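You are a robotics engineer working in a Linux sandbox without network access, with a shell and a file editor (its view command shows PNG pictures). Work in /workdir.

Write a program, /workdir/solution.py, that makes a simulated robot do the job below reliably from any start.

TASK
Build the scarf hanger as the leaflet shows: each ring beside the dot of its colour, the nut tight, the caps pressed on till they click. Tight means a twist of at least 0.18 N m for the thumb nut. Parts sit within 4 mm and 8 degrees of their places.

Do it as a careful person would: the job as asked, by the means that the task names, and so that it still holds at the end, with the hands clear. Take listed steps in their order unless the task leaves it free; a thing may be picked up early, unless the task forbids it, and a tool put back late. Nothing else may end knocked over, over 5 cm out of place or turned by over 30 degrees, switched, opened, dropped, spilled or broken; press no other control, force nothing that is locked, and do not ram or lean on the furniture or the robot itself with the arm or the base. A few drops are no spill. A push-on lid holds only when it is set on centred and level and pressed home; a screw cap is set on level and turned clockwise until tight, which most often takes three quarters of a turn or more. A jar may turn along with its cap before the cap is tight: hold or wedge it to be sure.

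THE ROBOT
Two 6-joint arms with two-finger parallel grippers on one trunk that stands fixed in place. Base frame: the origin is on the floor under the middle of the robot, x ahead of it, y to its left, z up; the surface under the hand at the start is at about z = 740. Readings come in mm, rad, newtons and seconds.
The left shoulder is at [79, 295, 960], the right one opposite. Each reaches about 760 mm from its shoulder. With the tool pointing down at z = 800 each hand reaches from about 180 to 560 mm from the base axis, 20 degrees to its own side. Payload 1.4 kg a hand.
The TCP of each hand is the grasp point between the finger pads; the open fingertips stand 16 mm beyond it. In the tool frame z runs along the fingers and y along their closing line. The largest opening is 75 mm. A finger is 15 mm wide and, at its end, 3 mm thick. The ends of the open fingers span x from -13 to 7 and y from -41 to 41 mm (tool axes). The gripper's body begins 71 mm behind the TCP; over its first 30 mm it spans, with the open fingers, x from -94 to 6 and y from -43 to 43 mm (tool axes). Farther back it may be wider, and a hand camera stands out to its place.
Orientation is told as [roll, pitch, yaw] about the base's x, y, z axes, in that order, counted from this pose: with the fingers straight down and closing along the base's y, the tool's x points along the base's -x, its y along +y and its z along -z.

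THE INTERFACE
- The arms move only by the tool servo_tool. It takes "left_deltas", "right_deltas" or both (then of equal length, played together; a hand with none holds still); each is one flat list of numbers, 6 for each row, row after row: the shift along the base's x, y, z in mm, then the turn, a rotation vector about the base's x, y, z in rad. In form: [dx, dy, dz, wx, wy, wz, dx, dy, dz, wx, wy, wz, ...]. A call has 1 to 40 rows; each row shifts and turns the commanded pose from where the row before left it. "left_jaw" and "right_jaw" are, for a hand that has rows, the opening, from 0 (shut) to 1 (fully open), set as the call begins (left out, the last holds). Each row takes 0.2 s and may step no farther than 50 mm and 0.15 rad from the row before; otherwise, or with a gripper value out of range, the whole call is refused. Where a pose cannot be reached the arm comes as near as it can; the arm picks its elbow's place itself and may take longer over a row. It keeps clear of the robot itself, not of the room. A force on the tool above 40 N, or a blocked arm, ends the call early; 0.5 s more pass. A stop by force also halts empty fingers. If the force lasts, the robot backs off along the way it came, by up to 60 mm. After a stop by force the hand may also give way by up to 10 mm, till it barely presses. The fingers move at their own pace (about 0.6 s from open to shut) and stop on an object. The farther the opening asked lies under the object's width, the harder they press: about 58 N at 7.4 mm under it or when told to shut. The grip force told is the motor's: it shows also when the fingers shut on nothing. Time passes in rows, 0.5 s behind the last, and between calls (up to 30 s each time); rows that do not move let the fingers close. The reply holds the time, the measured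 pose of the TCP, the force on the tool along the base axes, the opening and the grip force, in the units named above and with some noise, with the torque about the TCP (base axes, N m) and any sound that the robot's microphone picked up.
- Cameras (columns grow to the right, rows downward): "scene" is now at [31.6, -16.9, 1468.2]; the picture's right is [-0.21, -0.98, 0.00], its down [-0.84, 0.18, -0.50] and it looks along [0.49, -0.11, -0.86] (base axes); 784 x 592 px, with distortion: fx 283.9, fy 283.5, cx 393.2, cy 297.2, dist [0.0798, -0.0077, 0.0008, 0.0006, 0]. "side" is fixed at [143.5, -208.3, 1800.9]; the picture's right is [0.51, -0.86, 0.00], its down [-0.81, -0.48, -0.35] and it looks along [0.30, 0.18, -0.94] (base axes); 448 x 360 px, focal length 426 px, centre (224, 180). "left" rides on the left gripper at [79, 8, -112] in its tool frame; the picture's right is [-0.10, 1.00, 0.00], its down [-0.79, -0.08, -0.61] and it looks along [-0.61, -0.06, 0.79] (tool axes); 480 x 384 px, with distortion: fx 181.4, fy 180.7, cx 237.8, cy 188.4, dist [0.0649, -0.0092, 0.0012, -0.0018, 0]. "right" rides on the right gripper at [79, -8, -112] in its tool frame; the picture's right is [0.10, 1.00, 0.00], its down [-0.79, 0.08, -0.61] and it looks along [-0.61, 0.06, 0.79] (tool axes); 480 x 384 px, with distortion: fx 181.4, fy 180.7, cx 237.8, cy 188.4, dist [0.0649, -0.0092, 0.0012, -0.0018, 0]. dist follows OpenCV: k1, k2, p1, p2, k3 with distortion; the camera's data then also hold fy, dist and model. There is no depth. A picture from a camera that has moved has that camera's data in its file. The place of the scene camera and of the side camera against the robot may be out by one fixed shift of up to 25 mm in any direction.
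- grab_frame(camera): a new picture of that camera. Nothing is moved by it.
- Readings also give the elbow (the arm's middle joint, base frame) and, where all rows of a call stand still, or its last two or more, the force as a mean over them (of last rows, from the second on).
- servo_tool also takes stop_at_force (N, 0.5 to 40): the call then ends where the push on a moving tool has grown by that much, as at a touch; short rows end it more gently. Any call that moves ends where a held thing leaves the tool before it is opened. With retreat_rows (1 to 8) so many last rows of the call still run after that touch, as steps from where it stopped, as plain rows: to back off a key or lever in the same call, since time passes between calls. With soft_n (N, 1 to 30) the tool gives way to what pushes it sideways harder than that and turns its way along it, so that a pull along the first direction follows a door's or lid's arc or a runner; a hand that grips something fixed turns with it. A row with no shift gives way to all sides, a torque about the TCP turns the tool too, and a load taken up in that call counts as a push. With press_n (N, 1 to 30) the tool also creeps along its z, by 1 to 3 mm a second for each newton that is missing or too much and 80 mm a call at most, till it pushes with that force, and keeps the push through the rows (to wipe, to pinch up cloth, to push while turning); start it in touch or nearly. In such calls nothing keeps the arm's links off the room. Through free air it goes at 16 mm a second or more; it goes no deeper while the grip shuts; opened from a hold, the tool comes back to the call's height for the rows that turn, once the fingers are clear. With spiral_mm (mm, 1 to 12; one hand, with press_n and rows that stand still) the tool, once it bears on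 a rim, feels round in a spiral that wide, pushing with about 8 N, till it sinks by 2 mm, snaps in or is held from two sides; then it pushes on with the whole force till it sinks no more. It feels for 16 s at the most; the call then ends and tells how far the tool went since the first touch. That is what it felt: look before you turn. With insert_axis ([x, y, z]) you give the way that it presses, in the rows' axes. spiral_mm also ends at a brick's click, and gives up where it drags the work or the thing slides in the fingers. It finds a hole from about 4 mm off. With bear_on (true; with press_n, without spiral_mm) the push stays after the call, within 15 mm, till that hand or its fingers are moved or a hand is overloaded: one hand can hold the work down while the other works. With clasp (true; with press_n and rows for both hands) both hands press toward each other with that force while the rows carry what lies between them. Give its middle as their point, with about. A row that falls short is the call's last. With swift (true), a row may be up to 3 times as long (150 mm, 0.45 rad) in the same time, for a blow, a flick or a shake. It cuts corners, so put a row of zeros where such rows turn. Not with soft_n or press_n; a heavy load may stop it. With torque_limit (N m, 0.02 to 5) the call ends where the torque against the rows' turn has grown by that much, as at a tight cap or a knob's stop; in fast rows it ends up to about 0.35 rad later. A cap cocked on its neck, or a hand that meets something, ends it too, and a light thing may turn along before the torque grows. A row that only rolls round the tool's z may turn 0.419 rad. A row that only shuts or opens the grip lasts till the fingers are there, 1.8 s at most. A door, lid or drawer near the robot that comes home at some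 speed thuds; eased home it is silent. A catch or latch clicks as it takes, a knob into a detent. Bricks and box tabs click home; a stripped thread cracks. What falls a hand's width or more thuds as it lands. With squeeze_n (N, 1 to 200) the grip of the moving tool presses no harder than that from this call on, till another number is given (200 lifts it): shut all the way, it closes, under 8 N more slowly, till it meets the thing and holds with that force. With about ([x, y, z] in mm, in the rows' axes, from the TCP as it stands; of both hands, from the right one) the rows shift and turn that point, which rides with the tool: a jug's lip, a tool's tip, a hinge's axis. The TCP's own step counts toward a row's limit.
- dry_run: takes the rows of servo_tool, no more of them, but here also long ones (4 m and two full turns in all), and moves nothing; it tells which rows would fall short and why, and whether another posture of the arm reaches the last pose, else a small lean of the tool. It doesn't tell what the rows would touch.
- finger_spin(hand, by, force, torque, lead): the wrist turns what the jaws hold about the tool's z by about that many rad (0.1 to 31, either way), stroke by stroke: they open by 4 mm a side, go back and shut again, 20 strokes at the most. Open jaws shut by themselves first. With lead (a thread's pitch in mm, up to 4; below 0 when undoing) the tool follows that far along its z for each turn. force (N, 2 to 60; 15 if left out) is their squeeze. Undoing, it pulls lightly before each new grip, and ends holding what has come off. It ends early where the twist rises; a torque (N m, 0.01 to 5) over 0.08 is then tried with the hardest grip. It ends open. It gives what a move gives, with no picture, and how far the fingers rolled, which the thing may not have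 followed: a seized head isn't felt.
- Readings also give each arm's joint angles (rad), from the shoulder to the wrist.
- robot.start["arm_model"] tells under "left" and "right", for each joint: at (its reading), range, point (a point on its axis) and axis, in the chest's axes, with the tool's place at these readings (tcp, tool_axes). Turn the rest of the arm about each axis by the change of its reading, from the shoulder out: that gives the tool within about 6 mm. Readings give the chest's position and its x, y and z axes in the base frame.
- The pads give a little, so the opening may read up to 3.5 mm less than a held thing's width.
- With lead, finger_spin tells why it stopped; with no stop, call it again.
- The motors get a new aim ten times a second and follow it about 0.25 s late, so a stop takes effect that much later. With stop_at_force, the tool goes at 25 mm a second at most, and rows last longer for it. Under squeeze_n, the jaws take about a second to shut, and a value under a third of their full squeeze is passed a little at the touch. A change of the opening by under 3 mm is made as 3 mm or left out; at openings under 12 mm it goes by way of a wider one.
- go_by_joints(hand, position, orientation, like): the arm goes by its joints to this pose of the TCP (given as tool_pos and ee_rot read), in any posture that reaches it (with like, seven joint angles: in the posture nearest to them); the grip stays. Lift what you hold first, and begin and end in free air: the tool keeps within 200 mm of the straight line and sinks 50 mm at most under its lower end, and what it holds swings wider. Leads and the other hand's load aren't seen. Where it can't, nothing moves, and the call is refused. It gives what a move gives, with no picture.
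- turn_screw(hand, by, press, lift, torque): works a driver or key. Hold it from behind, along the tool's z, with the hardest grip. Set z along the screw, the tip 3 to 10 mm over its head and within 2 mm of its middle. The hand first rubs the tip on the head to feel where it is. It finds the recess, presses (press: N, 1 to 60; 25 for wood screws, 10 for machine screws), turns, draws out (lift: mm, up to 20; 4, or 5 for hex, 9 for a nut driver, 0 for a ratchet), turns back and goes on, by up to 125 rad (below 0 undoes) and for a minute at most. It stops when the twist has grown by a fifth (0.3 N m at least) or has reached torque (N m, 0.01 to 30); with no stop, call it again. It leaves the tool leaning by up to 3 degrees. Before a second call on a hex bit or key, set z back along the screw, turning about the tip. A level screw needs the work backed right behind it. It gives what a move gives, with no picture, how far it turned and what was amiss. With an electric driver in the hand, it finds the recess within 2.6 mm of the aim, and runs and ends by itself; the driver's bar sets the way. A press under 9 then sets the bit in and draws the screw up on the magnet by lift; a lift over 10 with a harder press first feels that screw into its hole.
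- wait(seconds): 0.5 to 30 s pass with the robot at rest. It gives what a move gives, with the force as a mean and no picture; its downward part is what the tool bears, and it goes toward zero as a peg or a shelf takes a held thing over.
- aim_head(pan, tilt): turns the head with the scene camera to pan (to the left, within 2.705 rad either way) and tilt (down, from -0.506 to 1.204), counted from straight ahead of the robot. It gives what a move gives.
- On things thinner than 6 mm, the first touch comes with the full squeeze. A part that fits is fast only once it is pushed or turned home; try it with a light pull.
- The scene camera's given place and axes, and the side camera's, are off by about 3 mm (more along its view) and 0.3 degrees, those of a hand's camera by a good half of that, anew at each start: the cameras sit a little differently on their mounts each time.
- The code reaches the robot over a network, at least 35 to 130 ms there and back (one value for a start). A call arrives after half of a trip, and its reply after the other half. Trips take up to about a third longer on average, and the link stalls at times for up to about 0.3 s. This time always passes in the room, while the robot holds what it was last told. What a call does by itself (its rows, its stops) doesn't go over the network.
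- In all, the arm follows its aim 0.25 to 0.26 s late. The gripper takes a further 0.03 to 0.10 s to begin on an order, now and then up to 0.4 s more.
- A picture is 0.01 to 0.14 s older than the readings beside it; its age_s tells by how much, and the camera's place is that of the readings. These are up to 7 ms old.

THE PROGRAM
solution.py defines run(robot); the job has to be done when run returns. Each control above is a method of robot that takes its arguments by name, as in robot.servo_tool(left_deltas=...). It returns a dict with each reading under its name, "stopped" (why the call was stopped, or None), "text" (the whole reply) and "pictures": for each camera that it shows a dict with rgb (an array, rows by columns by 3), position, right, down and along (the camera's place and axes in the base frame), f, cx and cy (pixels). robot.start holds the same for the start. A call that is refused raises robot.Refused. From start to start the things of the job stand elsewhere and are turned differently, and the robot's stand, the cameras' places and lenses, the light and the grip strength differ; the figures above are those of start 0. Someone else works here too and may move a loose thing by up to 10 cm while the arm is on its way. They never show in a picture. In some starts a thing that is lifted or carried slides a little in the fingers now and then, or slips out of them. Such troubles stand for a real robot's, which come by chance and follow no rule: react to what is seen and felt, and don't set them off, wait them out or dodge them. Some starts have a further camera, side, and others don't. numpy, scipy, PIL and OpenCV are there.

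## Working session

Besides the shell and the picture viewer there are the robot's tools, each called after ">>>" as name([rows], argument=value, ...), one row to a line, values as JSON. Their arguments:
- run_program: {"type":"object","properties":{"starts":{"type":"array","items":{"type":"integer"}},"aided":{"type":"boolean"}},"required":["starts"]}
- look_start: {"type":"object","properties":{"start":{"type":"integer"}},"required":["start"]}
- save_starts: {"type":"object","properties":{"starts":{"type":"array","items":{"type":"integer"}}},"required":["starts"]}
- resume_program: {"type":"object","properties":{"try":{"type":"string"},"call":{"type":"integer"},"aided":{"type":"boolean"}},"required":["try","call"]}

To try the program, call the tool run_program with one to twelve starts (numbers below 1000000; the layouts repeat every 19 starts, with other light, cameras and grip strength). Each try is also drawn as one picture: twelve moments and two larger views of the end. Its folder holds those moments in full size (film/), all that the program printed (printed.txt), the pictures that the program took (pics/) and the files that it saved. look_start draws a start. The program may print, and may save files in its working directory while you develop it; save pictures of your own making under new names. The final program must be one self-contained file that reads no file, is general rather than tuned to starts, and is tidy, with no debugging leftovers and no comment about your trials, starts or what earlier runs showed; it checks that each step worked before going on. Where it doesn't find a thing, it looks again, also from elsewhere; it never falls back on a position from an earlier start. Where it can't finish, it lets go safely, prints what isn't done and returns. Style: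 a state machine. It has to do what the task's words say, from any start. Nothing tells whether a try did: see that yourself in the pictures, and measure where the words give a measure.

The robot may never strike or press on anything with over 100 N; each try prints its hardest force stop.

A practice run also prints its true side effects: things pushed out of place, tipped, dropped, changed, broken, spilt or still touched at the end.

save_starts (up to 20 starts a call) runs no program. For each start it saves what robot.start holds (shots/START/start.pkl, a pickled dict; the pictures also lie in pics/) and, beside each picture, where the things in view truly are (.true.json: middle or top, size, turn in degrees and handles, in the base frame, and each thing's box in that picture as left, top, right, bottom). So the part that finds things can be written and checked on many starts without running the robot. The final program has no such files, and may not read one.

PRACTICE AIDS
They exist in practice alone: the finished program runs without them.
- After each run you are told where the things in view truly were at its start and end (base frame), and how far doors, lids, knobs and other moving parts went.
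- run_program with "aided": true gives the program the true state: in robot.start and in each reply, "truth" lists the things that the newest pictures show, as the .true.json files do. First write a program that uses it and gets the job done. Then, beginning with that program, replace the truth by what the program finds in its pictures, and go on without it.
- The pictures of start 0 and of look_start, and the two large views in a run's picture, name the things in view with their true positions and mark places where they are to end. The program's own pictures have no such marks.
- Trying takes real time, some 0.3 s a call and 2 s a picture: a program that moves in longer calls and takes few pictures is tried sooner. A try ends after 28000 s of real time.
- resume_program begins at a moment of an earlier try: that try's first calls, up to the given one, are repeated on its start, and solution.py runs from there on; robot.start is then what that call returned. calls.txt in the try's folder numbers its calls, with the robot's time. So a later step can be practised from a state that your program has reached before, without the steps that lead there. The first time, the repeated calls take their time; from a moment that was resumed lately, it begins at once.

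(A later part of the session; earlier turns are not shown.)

View /workdir/runs/031_start82/film.png

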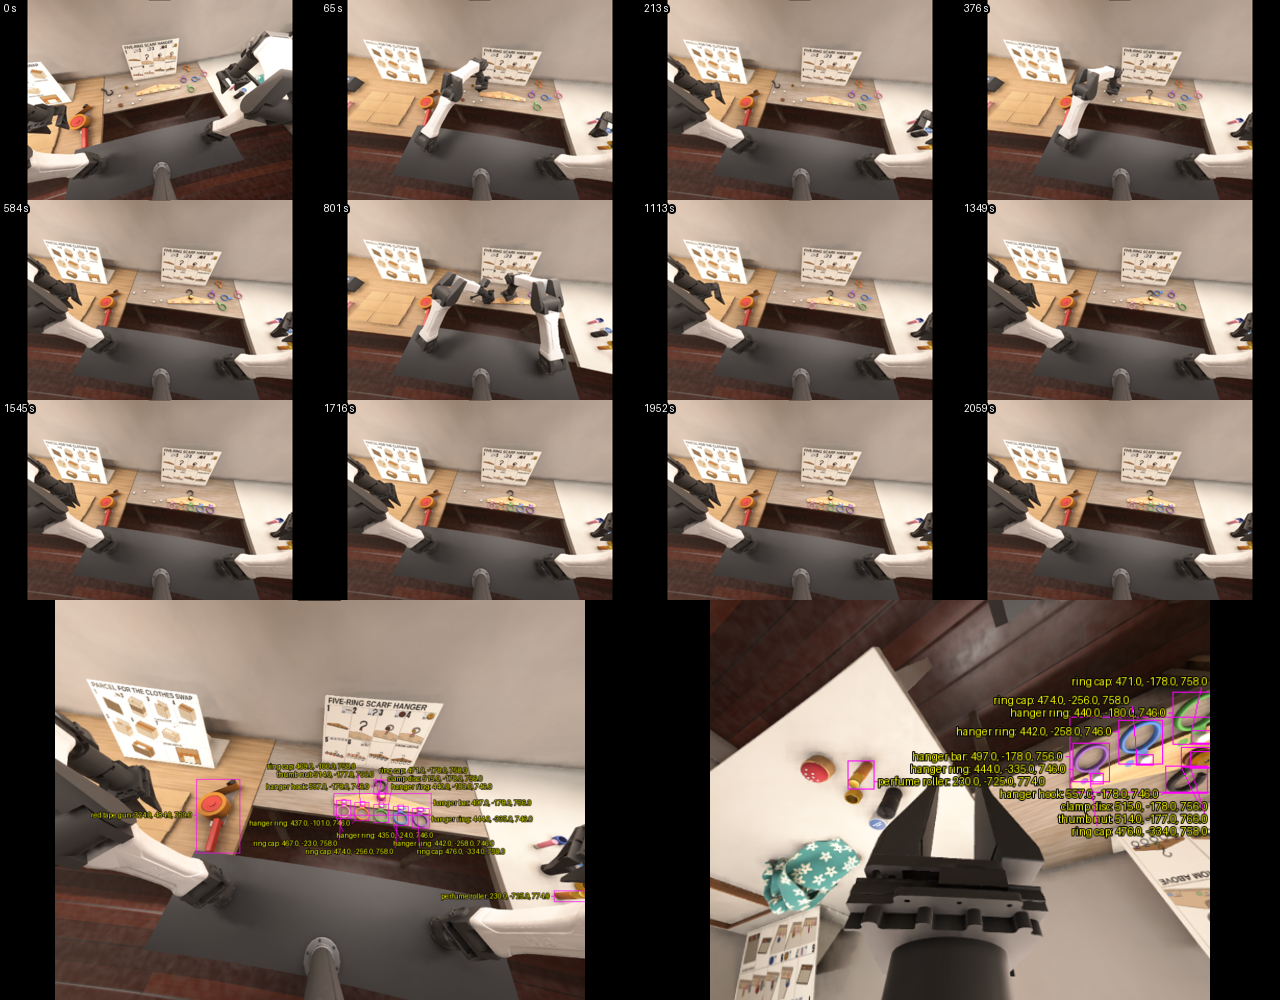

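```bash
cd /workdir && cat src/c_things.py src/f_survey.py
```

```text
# ---------------------------------------------------------------- the things

# The bar's frame: x along it, y toward the hook. A part's frame stands under its hole.
BAR_TOP, TAB_FOOT, PEG_TOP, STUD_TOP = 11.0, 7.4, 19.1, 30.6
PEG_XS, PEG_Y, STUD_Y = (-156.0, -78.0, 0.0, 78.0, 156.0), -25.05, 17.6
DOT_SHIFT, DOT_Y, DOT_RADIUS = 19.5, -24.35, 7.3
RING_MIDDLE, RING_OUT, RING_IN = np.array([0.0, -43.5]), 28.9, 23.6
BOW_MIDDLE, BOW_OUT, BOW_IN = np.array([0.0, 68.0]), 28.6, 20.8
NECK_MIDDLE = np.array([11.8, 46.0])
DISC_TOP = 9.0
LEAFLET_WIDTH, LEAFLET_HEIGHT, LEAFLET_DEPTH, LEAFLET_LEAN = 420.0, 305.0, 115.0, 0.227
TABLE_SIZE = np.array([395.0, 934.0])

DARKER, LIGHTER = -np.ones(3) / 3, np.ones(3) / 3
# A hue is log(red / green) and log(blue / green), against the table.
COLOURS = {"pink": (0.36, 0.21), "orange": (0.43, -0.51), "green": (-0.42, -0.35), "blue": (-0.33, 0.47),
           "purple": (0.25, 0.58)}
WOOD, BROWN, BRASS = (0.12, -0.21), (0.35, -0.24), (0.19, -0.87)


def tint_of(hue, ground=(0, 0)):
    """The weights that are blind to a hue in light and shade alike, and fall with the ground's colour."""
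    tint = np.linalg.pinv(np.exp([[hue[0], 0, hue[1]], [ground[0], 0, ground[1]]])) @ [0, -1]
    return tint / norm(tint)


def disc_points(centre, radius, count=16):
    return arc(centre, radius, count, mark(0))[:, :2]


def box_points(x0, x1, y0, y1):
    return np.array([[x0, y0], [x1, y0], [x1, y1], [x0, y1]], float)


class Kind:
    """What is known of a kind of thing: its rim, the marks on it, the convex pieces that it covers,
    and its colour as (hue, how much lighter than its surroundings)."""

    def __init__(self, name, height, rim, marks, pieces, hue=None, light=0.0, is_round=False):
        self.name, self.height, self.rim, self.pieces = name, height, np.vstack(rim), pieces
        self.outline = np.vstack([self.rim] + marks)
        self.hue, self.light, self.is_round = hue, light, is_round
        self.middle = np.r_[(self.rim[:, :2].min(0) + self.rim[:, :2].max(0)) / 2, 0]


def hole(radius, z):
    return arc((0, 0), radius, 24, mark(z), hollow=True)


def make_ring(colour):
    rim = [arc(RING_MIDDLE, RING_OUT, 44, (0, 11, 3.5, 1.2), span=(120, 420)),
           arc(RING_MIDDLE, RING_IN, 36, (9, 11, 2.3, 2.3), span=(120, 420), hollow=True),
           line((9.2, -13), (9.2, 9), 8, mark(11)), line((8, 10.1), (-8, 10.1), 6, mark(11)),
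           line((-9.2, 9), (-9.2, -13), 8, mark(11))]
    pieces = [disc_points(RING_MIDDLE, RING_OUT), box_points(-9, 9, -16, 10)]
    return Kind(colour + " ring", 11.0, rim, [hole(3.2, 11)], pieces, COLOURS[colour])


def make_hook():
    wall, tab = (0, 11, 2.8, 1.5), (TAB_FOOT, 11, 0, 0)
    rim = [arc(BOW_MIDDLE, BOW_OUT, 44, wall, DARKER, (-25, 185)),
           arc(BOW_MIDDLE, BOW_IN, 32, wall, DARKER, (-25, 185), hollow=True),
           line((8.9, 38.1), (19.9, 48.1), 6, wall, DARKER), line((14.7, 53.9), (3.7, 43.9), 6, wall, DARKER),
           line((9, -9), (9, 27), 12, tab), line((-8, -10.2), (8, -10.2), 6, tab), line((-9, 27), (-9, -9), 12, tab)]
    pieces = [disc_points(BOW_MIDDLE, BOW_OUT), box_points(-9, 9, -10, 44)]
    return Kind("hook", 11.0, rim, [hole(3.2, 11)], pieces, light=-0.7)


def make_bar():
    top, wood = mark(BAR_TOP), (0.5, 0.3, -0.1)
    stretches = ((-190, -168), (-144, -90), (-66, -12), (12, 66), (90, 144), (168, 190))
    rim = [line((a, -37.5), (b, -37.5), (b - a) // 6, top, wood) for a, b in stretches]
    rim += [line((200, -29), (200, -14), 5, top, wood), line((-200, -14), (-200, -29), 5, top, wood),
            line((188, -2.4), (37, 34.6), 24, top, wood), line((-37, 34.6), (-188, -2.4), 24, top, wood),
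            line((21, 37.5), (12, 37.5), 2, top, wood), line((-12, 37.5), (-21, 37.5), 2, top, wood)]
    marks = []
    for x, mouth, end in [(x, -37.5, -13.75) for x in PEG_XS] + [(0, 37.5, 5.0)]:
        s = np.sign(end - mouth)
        marks += [line((x - 9.7 * s, mouth + 2 * s), (x - 9.7 * s, end - 2 * s), 5, top, LIGHTER),
                  line((x - 7.7 * s, end), (x + 7.7 * s, end), 4, top, LIGHTER),
                  line((x + 9.7 * s, end - 2 * s), (x + 9.7 * s, mouth + 2 * s), 5, top, LIGHTER)]
    body = np.array([[-200, -37.5], [200, -37.5], [200, -5.4], [25, 37.5], [-25, 37.5], [-200, -5.4]])
    return Kind("bar", BAR_TOP, rim, marks, [body], WOOD)


def make_leaflet_face():
    w, h = LEAFLET_WIDTH / 2, LEAFLET_HEIGHT
    return np.vstack([line((-w, 0), (w, 0), 30, mark(0), LIGHTER), line((w, 0), (w, h), 16, mark(0), LIGHTER),
                      line((w, h), (-w, h), 16, mark(0), LIGHTER), line((-w, h), (-w, 0), 16, mark(0), LIGHTER)])


BAR, HOOK = make_bar(), make_hook()
RINGS = {colour: make_ring(colour) for colour in COLOURS}
DISC = Kind("clamp disc", DISC_TOP, [arc((0, 0), 18.0, 40, (0, DISC_TOP, 1.7, 3.0))], [hole(3.1, DISC_TOP)],
            [disc_points((0, 0), 18)], BROWN, is_round=True)
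NUT = Kind("thumb nut", 12.6, [arc((0, 0), 13.5, 40, (2.1, 12.6, 1.6, 0.1))],
           [arc((0, 0), 13.5, 40, mark(12.6)), hole(2.8, 12.6)], [disc_points((0, 0), 14)], BRASS, is_round=True)
CAP = Kind("cap", 13.5, [arc((0, 0), 8.6, 32, (10.0, 13.5, 0.4, 4.5))], [arc((0, 0), 8.4, 32, (0, 13.5, 0.6, 4.5))],
           [disc_points((0, 0), 8.6)], light=0.3, is_round=True)
LEAFLET_FACE = make_leaflet_face()
LEAFLET_UPRIGHT = pose(turn(0, np.pi / 2 - LEAFLET_LEAN), (0, 0, 0))


def hide_thing(view, kind, T, margin=3):
    for piece in kind.pieces:
        view.hide(carry(T, np.vstack([np.c_[piece, np.full(len(piece), z)] for z in (0, kind.height)])), margin)


def dotted_bar(colours):
    """The bar's outline with its coloured dots."""
    dots = [arc((x + DOT_SHIFT, DOT_Y), DOT_RADIUS, 20, mark(BAR_TOP), tint_of(COLOURS[colour], WOOD))
            for x, colour in zip(PEG_XS, colours)]
    return np.vstack([BAR.outline, *dots])


# ---------------------------------------------------------------- finding things

def log_colours(rgb):
    """Hue as log(red / green) and log(blue / green), and log lightness."""
    r, g, b = np.moveaxis(np.log(np.maximum(rgb, 0) + 0.03), -1, 0)
    return np.stack([r - g, b - g], -1), np.log(np.maximum(rgb.mean(-1), 0) + 0.03)


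def hue_likeness(hues, wanted):
    ratio = (hues[..., 0] + 1j * hues[..., 1]) / complex(*wanted)
    return np.clip(np.abs(ratio) / 0.7, 0, 1) * np.exp(-(np.angle(ratio) / 0.4) ** 2)


class TopView:
    """A part of the table, as a view shows it, redrawn from straight above."""
    STEP = 2.0

    def __init__(self, view, low, high, height=8.0):
        self.low = np.array(low, float)
        x, y = (np.arange(a, b, self.STEP) for a, b in zip(low, high))
        self.places = np.stack(np.meshgrid(x, y, [TABLE + height], indexing="ij"), -1)[:, :, 0]
        pixels = view.project(self.places).astype(np.float32)
        self.valid = view.shows(pixels, border=1)
        smooth = cv2.GaussianBlur(view.rgb, (0, 0), 0.6)
        self.hues, self.light = log_colours(cv2.remap(smooth, pixels[..., 0], pixels[..., 1], cv2.INTER_LINEAR))
        levels = np.clip(np.where(self.valid, self.light, 0) * 60 + 128, 0, 255).astype(np.uint8)
        self.contrast = self.light - (cv2.medianBlur(levels, 25) - 128.0) / 60

    def shows(self, place, radius=14):
        cells = np.round((disc_points(place, radius) - self.low) / self.STEP).astype(int)
        return bool((cells >= 0).all() and (cells < self.valid.shape).all() and self.valid[tuple(cells.T)].all())

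    def likeness(self, kind):
        if kind.hue is None:
            grey = np.exp(-(norm(self.hues - (-0.04, 0.06), axis=-1) / 0.2) ** 4)
            like = np.clip(self.contrast / kind.light, 0, 1) * grey
        else:
            like = hue_likeness(self.hues, kind.hue)
        return np.where(self.valid, like, np.nan)

    def scores(self, kind, like, places, yaw):
        """How much of the kind's colour lies inside its rim, less how much lies outside, at each place."""
        rim = kind.rim[::3]
        probes = np.array([rim[:, :2] - 2.8 * rim[:, 2:4], rim[:, :2] + 6.0 * rim[:, 2:4]]) @ turn(2, yaw)[:2, :2].T
        cells = np.round((places[:, None, None] + probes - self.low) / self.STEP).astype(int) + 1
        like = np.pad(like, 1, constant_values=np.nan)
        values = like[cells[..., 0].clip(0, like.shape[0] - 1), cells[..., 1].clip(0, like.shape[1] - 1)]
        shown = np.maximum(np.isfinite(values).sum(-1), [0.75 * len(rim), 1])
        return (np.nansum(values, -1) / shown) @ [1, -1]

    def score(self, kind, T):
        return self.scores(kind, self.likeness(kind), T[:2, 3] + np.r_[disc_points((0, 0), 2, 6), [(0, 0)]], yaw_of(T)).max()

    def matches(self, kind, count=1):
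        """The level poses at which the kind's rim fits best, with their scores."""
        like = self.likeness(kind)
        distance = cv2.distanceTransform((~(like > 0.3)).astype(np.uint8), cv2.DIST_L2, 3)
        seeds = distance < np.where(self.valid, 3, 8 if kind.is_round else 25) / self.STEP
        stride = 1 + int(np.sqrt(seeds.sum() / (6000 if kind.is_round else 1500)))
        seeds = self.low + np.argwhere(seeds[::stride, ::stride]) * stride * self.STEP
        yaws = np.zeros(1) if kind.is_round else np.radians(np.arange(0, 360, 5))
        scores = np.stack([self.scores(kind, like, seeds, yaw) for yaw in yaws], -1)
        found = []
        while len(found) < count and scores.size and scores.max() > 0:
            i, k = np.unravel_index(scores.argmax(), scores.shape)
            found.append((scores[i, k], flat(*seeds[i], yaws[k])))
            scores[norm(seeds - seeds[i], axis=1) < 15] = 0
        return found


def seek_bar(view, outline, expected, spread):
    """Fits the bar where it may lie too far from the expected pose for its edges to lead there."""
    like = hue_likeness(log_colours(cv2.GaussianBlur(view.rgb, (0, 0), 1.0))[0], BAR.hue)
    dots = np.vstack([arc((x + DOT_SHIFT, DOT_Y), DOT_RADIUS, 4, mark(BAR_TOP), hollow=True) for x in PEG_XS])
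    rim, chance = np.vstack([BAR.rim[::2], dots]), np.random.default_rng(0)
    steps = chance.normal(size=(4000, 6))
    for width in (14, 11, 8, 6, 5, 4, 3):
        poses, sides = nudged(expected, steps * spread), []
        for side in (-width, np.where(np.arange(len(rim)) < len(rim) - len(dots), width, 4)[:, None]):
            pixels = view.project(carry(poses, np.c_[rim[:, :2] + side * rim[:, 2:4], rim[:, 5]]))
            shown = view.shows(pixels)
            u, v = np.moveaxis(np.round(pixels).astype(int) * shown[..., None], -1, 0)
            sides.append((like[v, u] * shown).sum(1) / (shown.sum(1) + 3))
        best = steps[np.argsort(sides[1] - sides[0] + 0.002 * (steps ** 2).sum(1))[:60]]
        steps = np.r_[best, chance.multivariate_normal(best.mean(0), 1.6 * np.cov(best.T), 1500)]
    begin = nudged(expected, best[:10].mean(0) * spread)
    fits = [Fit(view, outline, expected, 2 * spread, (5, 4, 3, 2.5, 1.5, 1.5), begin @ flat(x, 0, 0, 0))
            for x in (0, -8, 8, -16, 16)]
    return max(fits, key=lambda fit: fit.count)


def lying_spread(kind, shift=10.0, height=1.0, tilt=0.005):
    return np.array([shift, shift, height, tilt, tilt, 1e-3 if kind.is_round else shift / 40])


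def find_leaflet(view, low, high):
    """The pose of the middle of the leaflet's foot, with y pointing behind it."""
    light = log_colours(cv2.GaussianBlur(view.rgb, (0, 0), 1.0))[1]
    rim = LEAFLET_FACE[::2]
    probes = [carry(LEAFLET_UPRIGHT, np.c_[rim[:, :2] + k * rim[:, 2:4], np.zeros(len(rim))]) for k in (-6, 7)]
    x, y, yaw = np.meshgrid(np.arange(low[0], high[0], 8), np.arange(low[1], high[1], 8),
                            np.radians(np.arange(-116, -63, 2)))
    poses = flat(x.ravel(), y.ravel(), yaw.ravel())
    scores = []
    for some in np.array_split(poses, 20):
        inside, outside = (np.round(view.project(carry(some, p))).astype(int) for p in probes)
        inside, outside = (light[p[..., 1].clip(0, light.shape[0] - 1), p[..., 0].clip(0, light.shape[1] - 1)]
                           for p in (inside, outside))
        scores.append((np.clip(inside - outside, -0.25, 0.25) + np.clip(inside, -0.5, 0.3)).mean(1))
    best = poses[np.concatenate(scores).argmax()]
    fit = Fit(view, LEAFLET_FACE, best @ LEAFLET_UPRIGHT, [20, 20, 2, 0.02, 0.02, 0.1])
    return levelled(fit.pose @ inv(LEAFLET_UPRIGHT)) if fit.share > 0.4 else None


def find_table(view, bar):
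    """The corners of the table's top: the rectangle of its size round the bar that has most of its colour."""
    top = TopView(view, bar[:2, 3] - (380, 750), bar[:2, 3] + (200, 750), height=0)
    x, y = top.places[:, 0, 0], top.places[0, :, 1]
    colours = np.dstack([top.hues / 0.1, top.light / 0.6])

    def foreign(strips):
        return np.minimum(norm(np.median(strips, 0), axis=-1) ** 2, 1)

    beside_bar = np.abs(np.abs(y - bar[1, 3]) - 280) < 80
    front = x[np.argmax(np.cumsum(foreign(colours[x < bar[0, 3]].swapaxes(0, 1)[beside_bar]) - 0.7))]
    across = foreign(colours[(x > front + 15) & (x < front + 200)])
    right = y[np.argmin(np.convolve(across, np.ones(int(TABLE_SIZE[1] / top.STEP)), "valid"))]
    return np.array([front, right]), (front, right) + TABLE_SIZE


def read_dots(view, bar):
    """The colour of the dot beside each peg."""
    hues = []
    for x in PEG_XS:
        patch = np.c_[disc_points((x + DOT_SHIFT, DOT_Y), 2.5), np.full(16, BAR_TOP)]
        hues.append(np.median(log_colours(view.colours(view.project(carry(bar, patch))))[0], 0))
    likeness = np.array([hue_likeness(np.array(hues), hue) for hue in COLOURS.values()]).T
    pegs, colours = linear_sum_assignment(likeness, maximize=True)
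    return [list(COLOURS)[k] for k in colours] if np.sum(likeness[pegs, colours] > 0.15) >= 4 else None


# ---------------------------------------------------------------- the survey

def find_bar(view, low, high):
    """The bar's fit in a picture from afar."""
    fits = [seek_bar(view, BAR.outline, T, np.array([10, 10, 10, 0.003, 0.003, 0.04]))
            for _, T in TopView(view, low, high, BAR_TOP).matches(BAR, 3)]
    best = max(fits, key=lambda fit: fit.count, default=None)
    if best is None or best.count < 90:
        raise Trouble("the bar is not in sight")
    return best


def sightings(view, top, kind, count):
    """Up to so many parts of a kind that lie in a top view, the surest first."""
    found = []
    for score, T in top.matches(kind, count + 2):
        fit = Fit(view, kind.outline, T, lying_spread(kind, 4), (2.5, 1.5, 1.5))
        note("cand", kind.name, float(score), fit)
        if score > (0.7 if kind is CAP else 0.38):
            found.append((score + fit.share / 2, Part(kind, levelled(fit.pose))))
    return [part for _, part in sorted(found, key=lambda pair: -pair[0])][:count]


def table_view(bench, view, low=-np.inf, high=np.inf):
    """A top view of the table between low and high, without the hanger."""
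    for kind, T in [(BAR, bench.bar)] + bench.seated():
        hide_thing(view, kind, T)
    return TopView(view, np.maximum(low, bench.low - (10, 70)), np.minimum(high, bench.high + (0, 70)))


def check_rings(bench, view):
    """Reopens the seat of any ring without a cap that a view of the whole table no longer shows there."""
    for seat, cap in zip(bench.seats[3:8], bench.seats[8:]):
        if seat.done and not cap.filled:
            T = bench.bar @ seat.pose
            top = TopView(view, T[:2, 3] - 90, T[:2, 3] + 90)
            note("ringcheck", float(top.score(seat.kind, T)))
            if top.shows(Part(seat.kind, T).place, RING_OUT) and top.score(seat.kind, T) < 0.12:
                seat.filled = seat.checked = seat.done = False


def find_parts(bench, view):
    """Renews the list of loose parts from a view of the whole table. What it hides stays as it was known."""
    top, wanted, parts = table_view(bench, view), [seat.kind for seat in bench.seats if not seat.filled], []
    for kind in dict.fromkeys(wanted):
        found = sightings(view, top, kind, wanted.count(kind))
        found += [part for part in bench.parts if part.kind is kind and not top.shows(part.place)
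                  and all(norm(part.place - other.place) > 12 for other in found)]
        parts += found[:wanted.count(kind)]
    bench.parts = parts


def sight_part(bench, view, part):
    """A loose part's fit in a hand's view, at or near its known pose; None if the view does not show it."""
    kind, reach = part.kind, 25 if part.kind is CAP else 110
    top = table_view(bench, view, part.place - reach, part.place + reach)
    fits = [best_fit(view, kind.outline, T, lying_spread(kind, 4, 3), 4)
            for T in [part.pose] + [T for _, T in top.matches(kind, 3)]]
    merits = [top.score(kind, grounded(fit.pose, view.pose[:3, 3])) + 0.1 * (fit is fits[0])
              + 1.5 * fit.count / max(fit.seen.sum(), fits[0].seen.sum(), 1) for fit in fits]
    note("cand", kind.name, np.array(merits), *fits)
    return fits[np.argmax(merits)] if max(merits) > 1 else None


def outlooks(bench, arm, low, high, marks, slack, attempt):
    """Free stances between low and high, and which of the marks the hand's camera shows well from each."""
    stances = np.random.default_rng(attempt).uniform(low, high, (5000, 5))
    stances = stances[bench.obstacles(slack=slack).allow(arm, stances, WIDE_OPEN, room=0.15)][:400]
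    shown = []
    for tool in tool_at(stances):
        view = arm.masked(arm.lens, tool, WIDE_OPEN)
        bench.hide_leaflet(view)
        shown.append(view.shows(view.project(marks), 25) & (norm(marks - view.pose[:3, 3], axis=1) < 300))
    return stances, np.array(shown)


def calibration_stances(bench, arm, attempt):
    """Stances as unlike as can be that show much of the bar, the one farthest from the leaflet first.
    Each is within reach by what is known of the arm when its turn comes."""
    x, y = bench.bar[:2, 3]
    stances, shown = outlooks(bench, arm, (x - 220, y - 280, 55, -2.6, -0.1), (x + 120, y + 280, 120, 2.6, 0.45),
                              carry(bench.bar, BAR.outline[:, [0, 1, 5]]), WIDE, attempt)
    stances = stances[shown.sum(1) >= min(120, np.quantile(shown.sum(1), 0.8))]
    joints = arm.calibration.joints_for(tool_at(stances)) * [2, 2, 2, 1.5, 2, 0.7]
    chosen = [int(np.argmin(stances[:, 0]))]
    while len(chosen) < 7:
        chosen.append(int(norm(joints[:, None] - joints[chosen], axis=-1).min(1).argmax()))
    stance, obstacles = stances[chosen[0]], bench.obstacles(slack=ROOMY)
    while chosen:
        stance = stances[chosen.pop(int(effort(stances[chosen], stance).argmin()))]
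        yield stances[np.argmin(effort(stances, stance) + 999 * ~obstacles.allow(arm, stances, WIDE_OPEN, room=0.12))]
```

```bash
cd /workdir && cat src/d_arm.py src/e_bench.py
```

```text
# ---------------------------------------------------------------- the arms

FIRM_PUSH = 30.0


class Calibration:
    """What lies between an arm's readings and its true pose: joint offsets, a shift of the base,
    sag under its own weight, and the seat of the camera on the hand."""
    SPREAD = np.r_[[0.012] * 3, [0.04] * 3, [20.0, 20.0, 8.0], [0.004, 0.004, 0.006], [2.0] * 3, [0.004] * 3]
    SAG = np.array([0.005, 0.002, 0.004])

    def __init__(self, hand, mount):
        self.hand, self.mount = hand, mount
        self.values = np.zeros(len(self.SPREAD))
        self.sightings, self.done = [], False

    def true_tool(self, reading):
        joints = inverse(self.hand, reading)
        reached, ends = forward(self.hand, joints)
        out = norm(ends[..., :2] - ARM_BASE[self.hand][:2], axis=-1)
        levers = (out[..., 3:].mean(-1, keepdims=True) - out[..., :3]) / [300, 200, 50]
        joints = joints + self.values[:6]
        joints[..., 1:4] += (self.values[9:12] + self.SAG) * levers
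        T = forward(self.hand, joints)[0]
        T[..., :3, 3] += self.values[6:9] + (reading - reached)[..., :3, 3]
        return T

    def reading_for(self, tool):
        reading = tool
        for _ in range(6):
            reading = nudged(reading, gap(tool, self.true_tool(reading)))
        return reading

    def joints_for(self, tools):
        """About the joint readings at which the tool truly has these poses."""
        return inverse(self.hand, tools - pose(np.zeros((3, 3)), self.values[6:9])) - self.values[:6]

    def camera(self):
        """The camera's pose in the tool's frame."""
        return self.mount @ nudged(np.eye(4), self.values[12:])

    def add(self, reading, view, fit, bar):
        """Learns from a view of the bar, whose pose is known, and of the wide open fingers."""
        weak = np.diag([1e-4] * 3 + [1.0] * 3 + [Fit.SWELL ** -2])
        doubt = inv(fit.information + weak)[:6, :6] + np.diag([0.3] * 3 + [0.0015] * 3) ** 2
        tool = self.true_tool(reading)
        points = carry(tool, np.vstack([FINGER_EDGE, FINGER_EDGE * MIRROR]))
        normals = np.vstack([FINGER_EDGE_NORMALS, FINGER_EDGE_NORMALS * MIRROR]) @ tool[:3, :3].T
        reach = 2.5 if len(self.sightings) > 1 else 6
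        _, offsets, strength, slopes = find_edges(view, points, normals, np.tile(DARKER, (len(points), 1)), reach)
        clear = strength > 0.1
        finger_slopes = slopes @ view.pose[:3, :3] * clear[:, None]
        finger_places = (finger_slopes * carry(inv(view.pose), points)).sum(1) + offsets * clear
        self.sightings.append((reading, inv(view.pose) @ fit.pose, bar, np.linalg.cholesky(inv(doubt)).T,
                               finger_slopes, finger_places))
        misses = self.solve()
        note("calib", misses, fit.count, fit.share)
        if misses.max() > 12:
            del self.sightings[misses.argmax()]
            self.values = np.zeros(len(self.SPREAD))
            if self.sightings:
                self.solve()

    def solve(self):
        """Fits the values to all sightings, and tells how badly each agrees."""
        readings, seen, bars, weights, finger_slopes, finger_places = map(np.array, zip(*self.sightings))

        def bar_misses():
            return np.einsum("nij,nj->ni", weights, gap(self.true_tool(readings) @ self.camera() @ seen, bars))

        def misses(scaled):
            self.values = scaled * self.SPREAD
            edge = carry(inv(self.camera()), np.vstack([FINGER_EDGE, FINGER_EDGE * MIRROR]))
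            finger_misses = ((finger_slopes * edge).sum(-1) - finger_places).ravel() / 0.5
            return np.r_[bar_misses().ravel(), finger_misses / (1 + finger_misses ** 2) ** 0.3, scaled]

        misses(least_squares(misses, self.values / self.SPREAD, max_nfev=30).x)
        return norm(bar_misses(), axis=1)


class Arm:
    """One arm, moved by true poses."""
    ROW, GRAIN = np.array([40.0, 0.14]), np.array([0.1] * 3 + [0.001] * 3)
    RUN_UP = np.array([0.012, 0, 0, 0, 0.014, 0.014])

    def __init__(self, robot, hand):
        self.robot, self.hand, self.peer, self.clicks = robot, hand, None, 0
        self.read(robot.start)
        self.command = self.reading
        self.lens = View(robot.start["pictures"][hand])
        self.calibration = Calibration(hand, inv(self.reading) @ self.lens.pose)

    def read(self, reply):
        self.reply = reply
        turned = Rotation.from_euler("xyz", reply[self.hand + "_ee_rot"]).as_matrix()
        self.reading = pose(turned @ TOOL_DOWN, reply[self.hand + "_tool_pos"])
        self.width = reply[self.hand + "_grip_width"]
        self.clicks += bool(re.search("heard.*(click|snap)", reply["text"]))

    @property
    def tool(self):
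        return self.calibration.true_tool(self.reading)

    @property
    def stance(self):
        return stance_of(self.tool)

    @property
    def push(self):
        """How hard the tool bears down."""
        return self.reply.get(self.hand + "_mean force", self.reply[self.hand + "_ft_force"])[2]

    @property
    def twist(self):
        """How hard the tool turns clockwise, seen from above."""
        return self.reply[self.hand + "_torque"][2]

    def servo(self, commands=(), rest=1, width=None, pace=1.0, **options):
        """Runs through the commanded poses and rests for some rows. Tells why it was stopped, if it was."""
        rows = []
        for command in commands:
            step = gap(command, self.command)
            for left in range(int(np.max([norm(step[:3]), norm(step[3:])] / (pace * self.ROW))) + 1, 0, -1):
                rows.append(np.round(gap(command, self.command) / left / self.GRAIN) * self.GRAIN)
                self.command = nudged(self.command, rows[-1])
        rows += [np.zeros(6)] * rest
        if width is not None:
            options[self.hand + "_jaw"] = float(np.clip(width / WIDE_OPEN, 0, 1))
        for first in range(0, len(rows), 40):
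            options[self.hand + "_deltas"] = np.ravel(rows[first:first + 40]).tolist()
            reply = self.robot.servo_tool(**options)
            self.read(reply)
            self.peer.read(reply)
            if reply["stopped"]:
                self.peer.command = self.peer.reading
            if reply["stopped"] or "out of reach" in reply["text"]:
                self.command = self.reading
                break
        return self.reply["stopped"]

    def move(self, tools, **options):
        """Goes through free air. The joints that gravity does not load have play, so they always arrive
        from the same side."""
        *way, goal = self.calibration.reading_for(np.array(tools))
        run_up = forward(self.hand, inverse(self.hand, goal) + self.RUN_UP)[0]
        if self.servo(way + [run_up] * 3 + [goal], **options):
            raise Trouble(f"the {self.hand} arm was stopped: {self.reply['stopped']}")
        lag = gap(self.command, self.reading)
        note("  lag", lag[:3], np.degrees(lag[3:]))
        if norm(lag[:3]) > 8 or norm(lag[3:]) > 0.035:
            self.command = self.reading

    def shift(self, step, **options):
        """Moves on by a small true step from where the tool is."""
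        goal = self.calibration.reading_for(nudged(self.tool, step))
        return self.servo([nudged(self.command, gap(goal, self.reading))], **options)

    def rise(self, height, pace=0.25, **options):
        return self.shift([0, 0, height, 0, 0, 0], pace=pace, **options)

    def approach(self, tool, heights):
        """Sinks toward a pose by stages, making up at each for what friction has held back."""
        self.move([raised(tool, heights[0])])
        for height in heights[1:]:
            self.shift(gap(raised(tool, height), self.tool) * [0.9, 0.9, 1, 0.5, 0.5, 0.5], pace=0.12)
        if norm(gap(tool, self.tool)[:2]) > 5:
            raise Trouble(f"the {self.hand} hand does not get to its place")

    def touch_down(self, expected):
        """Sinks until something holds the tool up, about so far below. Tells the tool's height there."""
        self.rise(-expected - 3, pace=0.08, rest=2)
        for _ in range(7):
            before = self.tool[2, 3]
            self.rise(-2, rest=2)
            note("  touch", self.stance[2], self.push)
            if before - self.tool[2, 3] < 0.7:
                return self.tool[2, 3]
        raise Trouble(f"the {self.hand} hand met nothing below it")

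    def press_home(self):
        """Bears down ever harder until there is a click. Tells whether there was one."""
        clicks = self.clicks
        for _ in range(14):
            stopped = self.rise(-5, pace=0.08, rest=2)
            note("  press", self.stance[2], self.push, self.reading[2, 3] - self.command[2, 3])
            if self.clicks > clicks or stopped or self.push > FIRM_PUSH:
                break
        return self.clicks > clicks

    def rise_to(self, z):
        """Comes up to a height from touching down, when the command lies some way below."""
        for _ in range(6):
            if z - self.tool[2, 3] < 0.6:
                break
            self.withdraw(max(z - self.tool[2, 3], 1.5))

    def withdraw(self, height):
        """Rises so far, however hard it has been pressing."""
        self.rise(height + max(self.reading[2, 3] - self.command[2, 3] - 2, 0))

    def turn_about(self, place, angles, **options):
        """Turns the commanded pose to and fro about the vertical through a place."""
        axis, tool = flat(*place[:2]), self.calibration.true_tool(self.command)
        angles = np.concatenate([np.linspace(a, b, int(abs(b - a) / 0.12) + 2)[1:] for a, b in zip([0, *angles], angles)])
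        return self.servo(self.calibration.reading_for(axis @ flat(0, 0, angles, 0) @ inv(axis) @ tool), **options)

    def rub(self, shift, radius):
        """Slides sideways by a shift, then round in a spiral of a radius and back, bearing down a little more."""
        spiral = np.linspace(0, radius, 29)[1:, None] * turn(2, np.linspace(0, 6 * np.pi, 28))[:, :2, 0]
        way = np.r_[np.linspace((0, 0), shift, 6)[1:], shift + spiral, np.linspace(shift + spiral[-1], shift, 4)[1:]]
        steps = np.c_[way, np.linspace(0, -1.5, len(way)), np.zeros((len(way), 3))]
        return self.servo(nudged(self.command, steps), rest=2)

    def masked(self, view, tool, width):
        """The view as if taken from a tool pose, with the hand itself hidden."""
        view.pose = tool @ self.calibration.camera()
        view.hidden[:] = 0
        for finger in fingers(width):
            view.hide(carry(tool, finger + (0, 0, 2)), margin=3)
        view.hide(carry(tool, BODY), margin=8)
        return view

    def look(self):
        return self.masked(View(self.robot.grab_frame(camera=self.hand)["pictures"][self.hand]), self.tool, self.width)


# ---------------------------------------------------------------- the bench

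TIGHT, ROOMY, WIDE = -8, 8, 34
NO_LOAD = np.zeros((0, 3))
CRUISE_HEIGHT = 48.0


class Obstacles:
    """The heights above the table that the hands and what they hold must stay over."""
    LOW, STEP = np.array([-200.0, -1100.0]), 2.0

    def __init__(self, heights=None):
        self.heights = np.zeros((650, 1100), np.float32) if heights is None else heights.copy()

    def add(self, corners, height, margin):
        corners = (corners[:, None, :2] + disc_points((0, 0), margin + 1, 8)).reshape(-1, 2)
        cells = np.round((corners - self.LOW) / self.STEP).astype(np.int32)[:, ::-1]
        mask = cv2.fillConvexPoly(np.zeros(self.heights.shape, np.uint8), cv2.convexHull(cells), 1)
        np.maximum(self.heights, height, out=self.heights, where=mask > 0)

    def add_thing(self, kind, T, margin=2.5):
        for piece in kind.pieces:
            self.add(carry(T, np.c_[piece, np.zeros(len(piece))]), T[2, 3] - TABLE + kind.height + 1.5, margin)

    def clear(self, points):
        """Whether all points of each set are in free air."""
        cells = np.round((points[..., :2] - self.LOW) / self.STEP).astype(int)
        heights = self.heights[cells[..., 0].clip(0, 649), cells[..., 1].clip(0, 1099)]
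        return (points[..., 2] - TABLE >= heights).all(-1)

    def allow(self, arm, stances, width, load=NO_LOAD, room=0.0):
        """Which stances the arm can take without touching anything; load is in the tool's frame."""
        tools = tool_at(stances)
        joints = arm.calibration.joints_for(tools)
        allowed = (joint_room(joints) > room) & (np.abs(stances[..., 3]) < 3.05)
        joints, hand = joints[allowed], np.vstack([*fingers(width), PALM])
        bare_tools, ends = forward(arm.hand, joints)
        ends = ends + (tools[allowed] - bare_tools)[:, None, :3, 3]
        wrists = pose(turn(2, joints[:, 0]) @ turn(1, joints[:, 1:4].sum(1)), ends[:, 3])
        forearms = (ends[:, 1:2] + 2 * ends[:, 2:3]) / 3 + [[0, -45, 0], [0, 45, 0], [0, 0, -45]]
        points = np.concatenate([carry(tools[allowed], np.vstack([hand, load])), carry(wrists, WRIST), forearms], 1)
        allowed[allowed] = self.clear(points) & (body_room(arm.hand, carry(bare_tools, hand)) > min(100 * room, 9))
        return allowed


def between(a, b, count):
    return a[..., None, :] + (b - a)[..., None, :] * np.linspace(0, 1, count + 1)[1:, None]


def slide(start, goal, count=12):
    """Poses on the straight way from one pose to another."""
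    return nudged(start, np.linspace(0, 1, count)[:, None] * gap(goal, start))


def bar_apart(A, B):
    """About how far the ends of the bar lie apart in two poses."""
    return norm(gap(A, B) * [1, 1, 0, 0, 0, 200], axis=-1)


def effort(a, b):
    return norm((b - a) * [1, 1, 1, 150, 200], axis=-1)


class Part:
    """A part that lies loose."""

    def __init__(self, kind, pose):
        self.kind, self.pose = kind, pose

    @property
    def place(self):
        return carry(self.pose, [self.kind.middle])[0, :2]


class Seat:
    """Where a part belongs, in the bar's frame; how high over that it meets the tip of its pin; and how
    far below that tip it is surely on the pin."""

    def __init__(self, kind, x, y, z, lift):
        self.kind, self.pose, self.lift = kind, flat(x, y, 0, z), lift
        self.sure_depth = 3.0 if kind in (NUT, CAP) else 0.4 * lift
        self.filled = self.checked = self.done = False


def seats_in_order(colours):
    return ([Seat(HOOK, 0, STUD_Y, 0, STUD_TOP - TAB_FOOT), Seat(DISC, 0, STUD_Y, BAR_TOP, STUD_TOP - BAR_TOP),
             Seat(NUT, 0, STUD_Y, BAR_TOP + DISC_TOP, STUD_TOP - BAR_TOP - DISC_TOP)]
            + [Seat(RINGS[colour], x, PEG_Y, 0, PEG_TOP - TAB_FOOT) for x, colour in zip(PEG_XS, colours)]
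            + [Seat(CAP, x, PEG_Y, BAR_TOP, PEG_TOP - BAR_TOP) for x in PEG_XS])


class Bench:
    """Where everything stands, in the frame that the scene camera gives."""

    def __init__(self, bar, colours, low, high, leaflet):
        self.bar, self.low, self.high, self.leaflet = bar, low, high, leaflet
        self.bar_outline, self.seats, self.parts = dotted_bar(colours), seats_in_order(colours), []
        self.fixed = {slack: self.furniture(16 + slack) for slack in (TIGHT, 0, ROOMY, WIDE)}
        x, y = np.meshgrid(np.arange(low[0], high[0], 7), np.arange(low[1], high[1], 7))
        self.bare = np.stack([x.ravel(), y.ravel(), np.full(x.size, TABLE)], -1)

    def furniture(self, margin):
        fixed = Obstacles()
        fixed.add(box_points(self.high[0], 1200, -1200, 1200), 2000, margin)
        fixed.add(box_points(0, 1200, self.high[1] + 110, 1200), 100, margin)
        fixed.add(box_points(0, 1200, -1200, self.low[1] - 150), 100, margin)
        for rise in np.linspace(0, LEAFLET_HEIGHT, 12):
            back = LEAFLET_HEIGHT * LEAFLET_LEAN + 4 if rise else LEAFLET_DEPTH
            slab = box_points(-LEAFLET_WIDTH / 2, LEAFLET_WIDTH / 2, rise * LEAFLET_LEAN, back)
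            fixed.add(carry(self.leaflet, np.c_[slab, np.zeros(4)]), rise + margin + 10, margin)
        return fixed

    def seated(self):
        return [(seat.kind, self.bar @ seat.pose) for seat in self.seats if seat.filled]

    def things(self, without=None):
        return self.seated() + [(part.kind, part.pose) for part in self.parts if part is not without]

    def reserved(self, site):
        """The room that the hanger needs on the table: at its site, and for the bar's way there."""
        zone = Obstacles()
        for seat in self.seats:
            if not seat.filled and not seat.kind.is_round:
                zone.add_thing(seat.kind, site @ seat.pose, 12)
        for x in () if self.seats[2].done else (-185, 185):
            zone.add(carry(site, np.c_[box_points(x - 10, x + 10, -52, 14), np.zeros(4)]), BAR_TOP, 6)
        for T in slide(self.bar, site) if site is not self.bar else []:
            for kind, seat in [(BAR, np.eye(4))] + [(seat.kind, seat.pose) for seat in self.seats if seat.filled]:
                zone.add_thing(kind, T @ seat, 12)
        return zone

    def obstacles(self, without=None, slack=0):
        """What is in the way, with so much slack beyond the usual margins."""
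        obstacles = Obstacles(self.fixed[slack].heights)
        if without is not BAR:
            obstacles.add_thing(BAR, self.bar, 1.0 + slack / 4)
            for x, y, top in [(x, PEG_Y, PEG_TOP) for x in PEG_XS] + [(0, STUD_Y, STUD_TOP)]:
                obstacles.add(carry(self.bar, [[x, y, 0]]), top + 1.5, 3)
        for kind, T in self.things(without):
            obstacles.add_thing(kind, T, 2.5 + slack / 4)
        return obstacles

    def fit_bar(self, view, held=()):
        """The bar's fit in a view, near its known pose and leaving out what parts cover."""
        hidden = view.hidden.copy()
        for kind, T in self.things() + list(held):
            hide_thing(view, kind, T, 2)
        fit = best_fit(view, self.bar_outline, self.bar, np.array([3, 3, 1.5, 0.005, 0.005, 0.015]), 2)
        if fit.share < 0.65:
            wider = seek_bar(view, self.bar_outline, self.bar, np.array([10, 10, 1, 0.003, 0.003, 0.06]))
            fit = max(fit, wider, key=lambda fit: fit.count)
        note("bar", fit, view)
        view.hidden = hidden
        return fit

    def hide_leaflet(self, view):
        for low, high in zip(np.linspace(-0.5, 0.5, 5), np.linspace(-0.25, 0.5, 4)):
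            x, y = np.meshgrid(np.linspace(low, high, 4) * LEAFLET_WIDTH, np.linspace(0, LEAFLET_HEIGHT, 8))
            view.hide(carry(self.leaflet @ LEAFLET_UPRIGHT, np.c_[x.ravel(), y.ravel(), np.zeros(x.size)]))

    def prepared(self, view):
        self.hide_leaflet(view)
        view.balance(self.bare)
        return view

    def overhang(self, points):
        """How far each set of points reaches beyond the table's edges."""
        return np.maximum(self.low - points[..., :2], points[..., :2] - self.high).max((-1, -2))

    def route(self, arm, obstacles, goal, width, load):
        """Stances that lead to the goal: up, across by way of up to two others, and down. A load stays
        over the table."""
        here = arm.stance
        ends = np.array([here, goal])
        if effort(here, goal) > 40:
            lifted = at_height(ends, np.maximum(ends[:, 2], CRUISE_HEIGHT))
            ends = np.where(obstacles.allow(arm, lifted, width, load, room=-0.03)[:, None], lifted, ends)
        first, last = ends

        def passable(a, b):
            stances = between(*np.broadcast_arrays(a, b), int(effort(a, b).max() / 14) + 2)[..., :-1, :]
            free = obstacles.allow(arm, stances, width, load, room=-0.03)
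            if len(load):
                free &= stances[..., 0] > min(self.low[0] + 15, first[0] - 1, last[0] - 1)
            return free.all(-1)

        def detour(height):
            low, high = ends.min(0) - (180, 80, 0, 0.4, 0.2), ends.max(0) + (20, 80, 0, 0.4, 0.2)
            vias = np.random.default_rng(int(abs(height))).uniform(low, high, (400, 5))
            vias[:, 2] = np.maximum(vias[:, 2], height)
            vias = vias[obstacles.allow(arm, vias, width, load, room=0.05)][:120]
            if len(vias):
                pairs = itertools.product(vias[passable(first, vias)], vias[passable(vias, last)])
                a, b = np.array(list(pairs)).reshape(-1, 2, 5).swapaxes(0, 1)
                for some in np.array_split(np.argsort(effort(first, a) + effort(a, b) + effort(b, last))[:400], 10):
                    for k in some[passable(a[some], b[some])] if len(some) else ():
                        return [a[k], b[k]]

        corners = [last] if passable(first[None], last)[0] else None
        for height in (last[2], last[2] + 40, last[2] + 120):
            corners = corners or detour(height)
        if corners:
            corners = [here, first, first, *corners, last, goal]
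            return np.vstack([between(a, b, int(effort(a, b) / 20) + 1) for a, b in itertools.pairwise(corners)])
```

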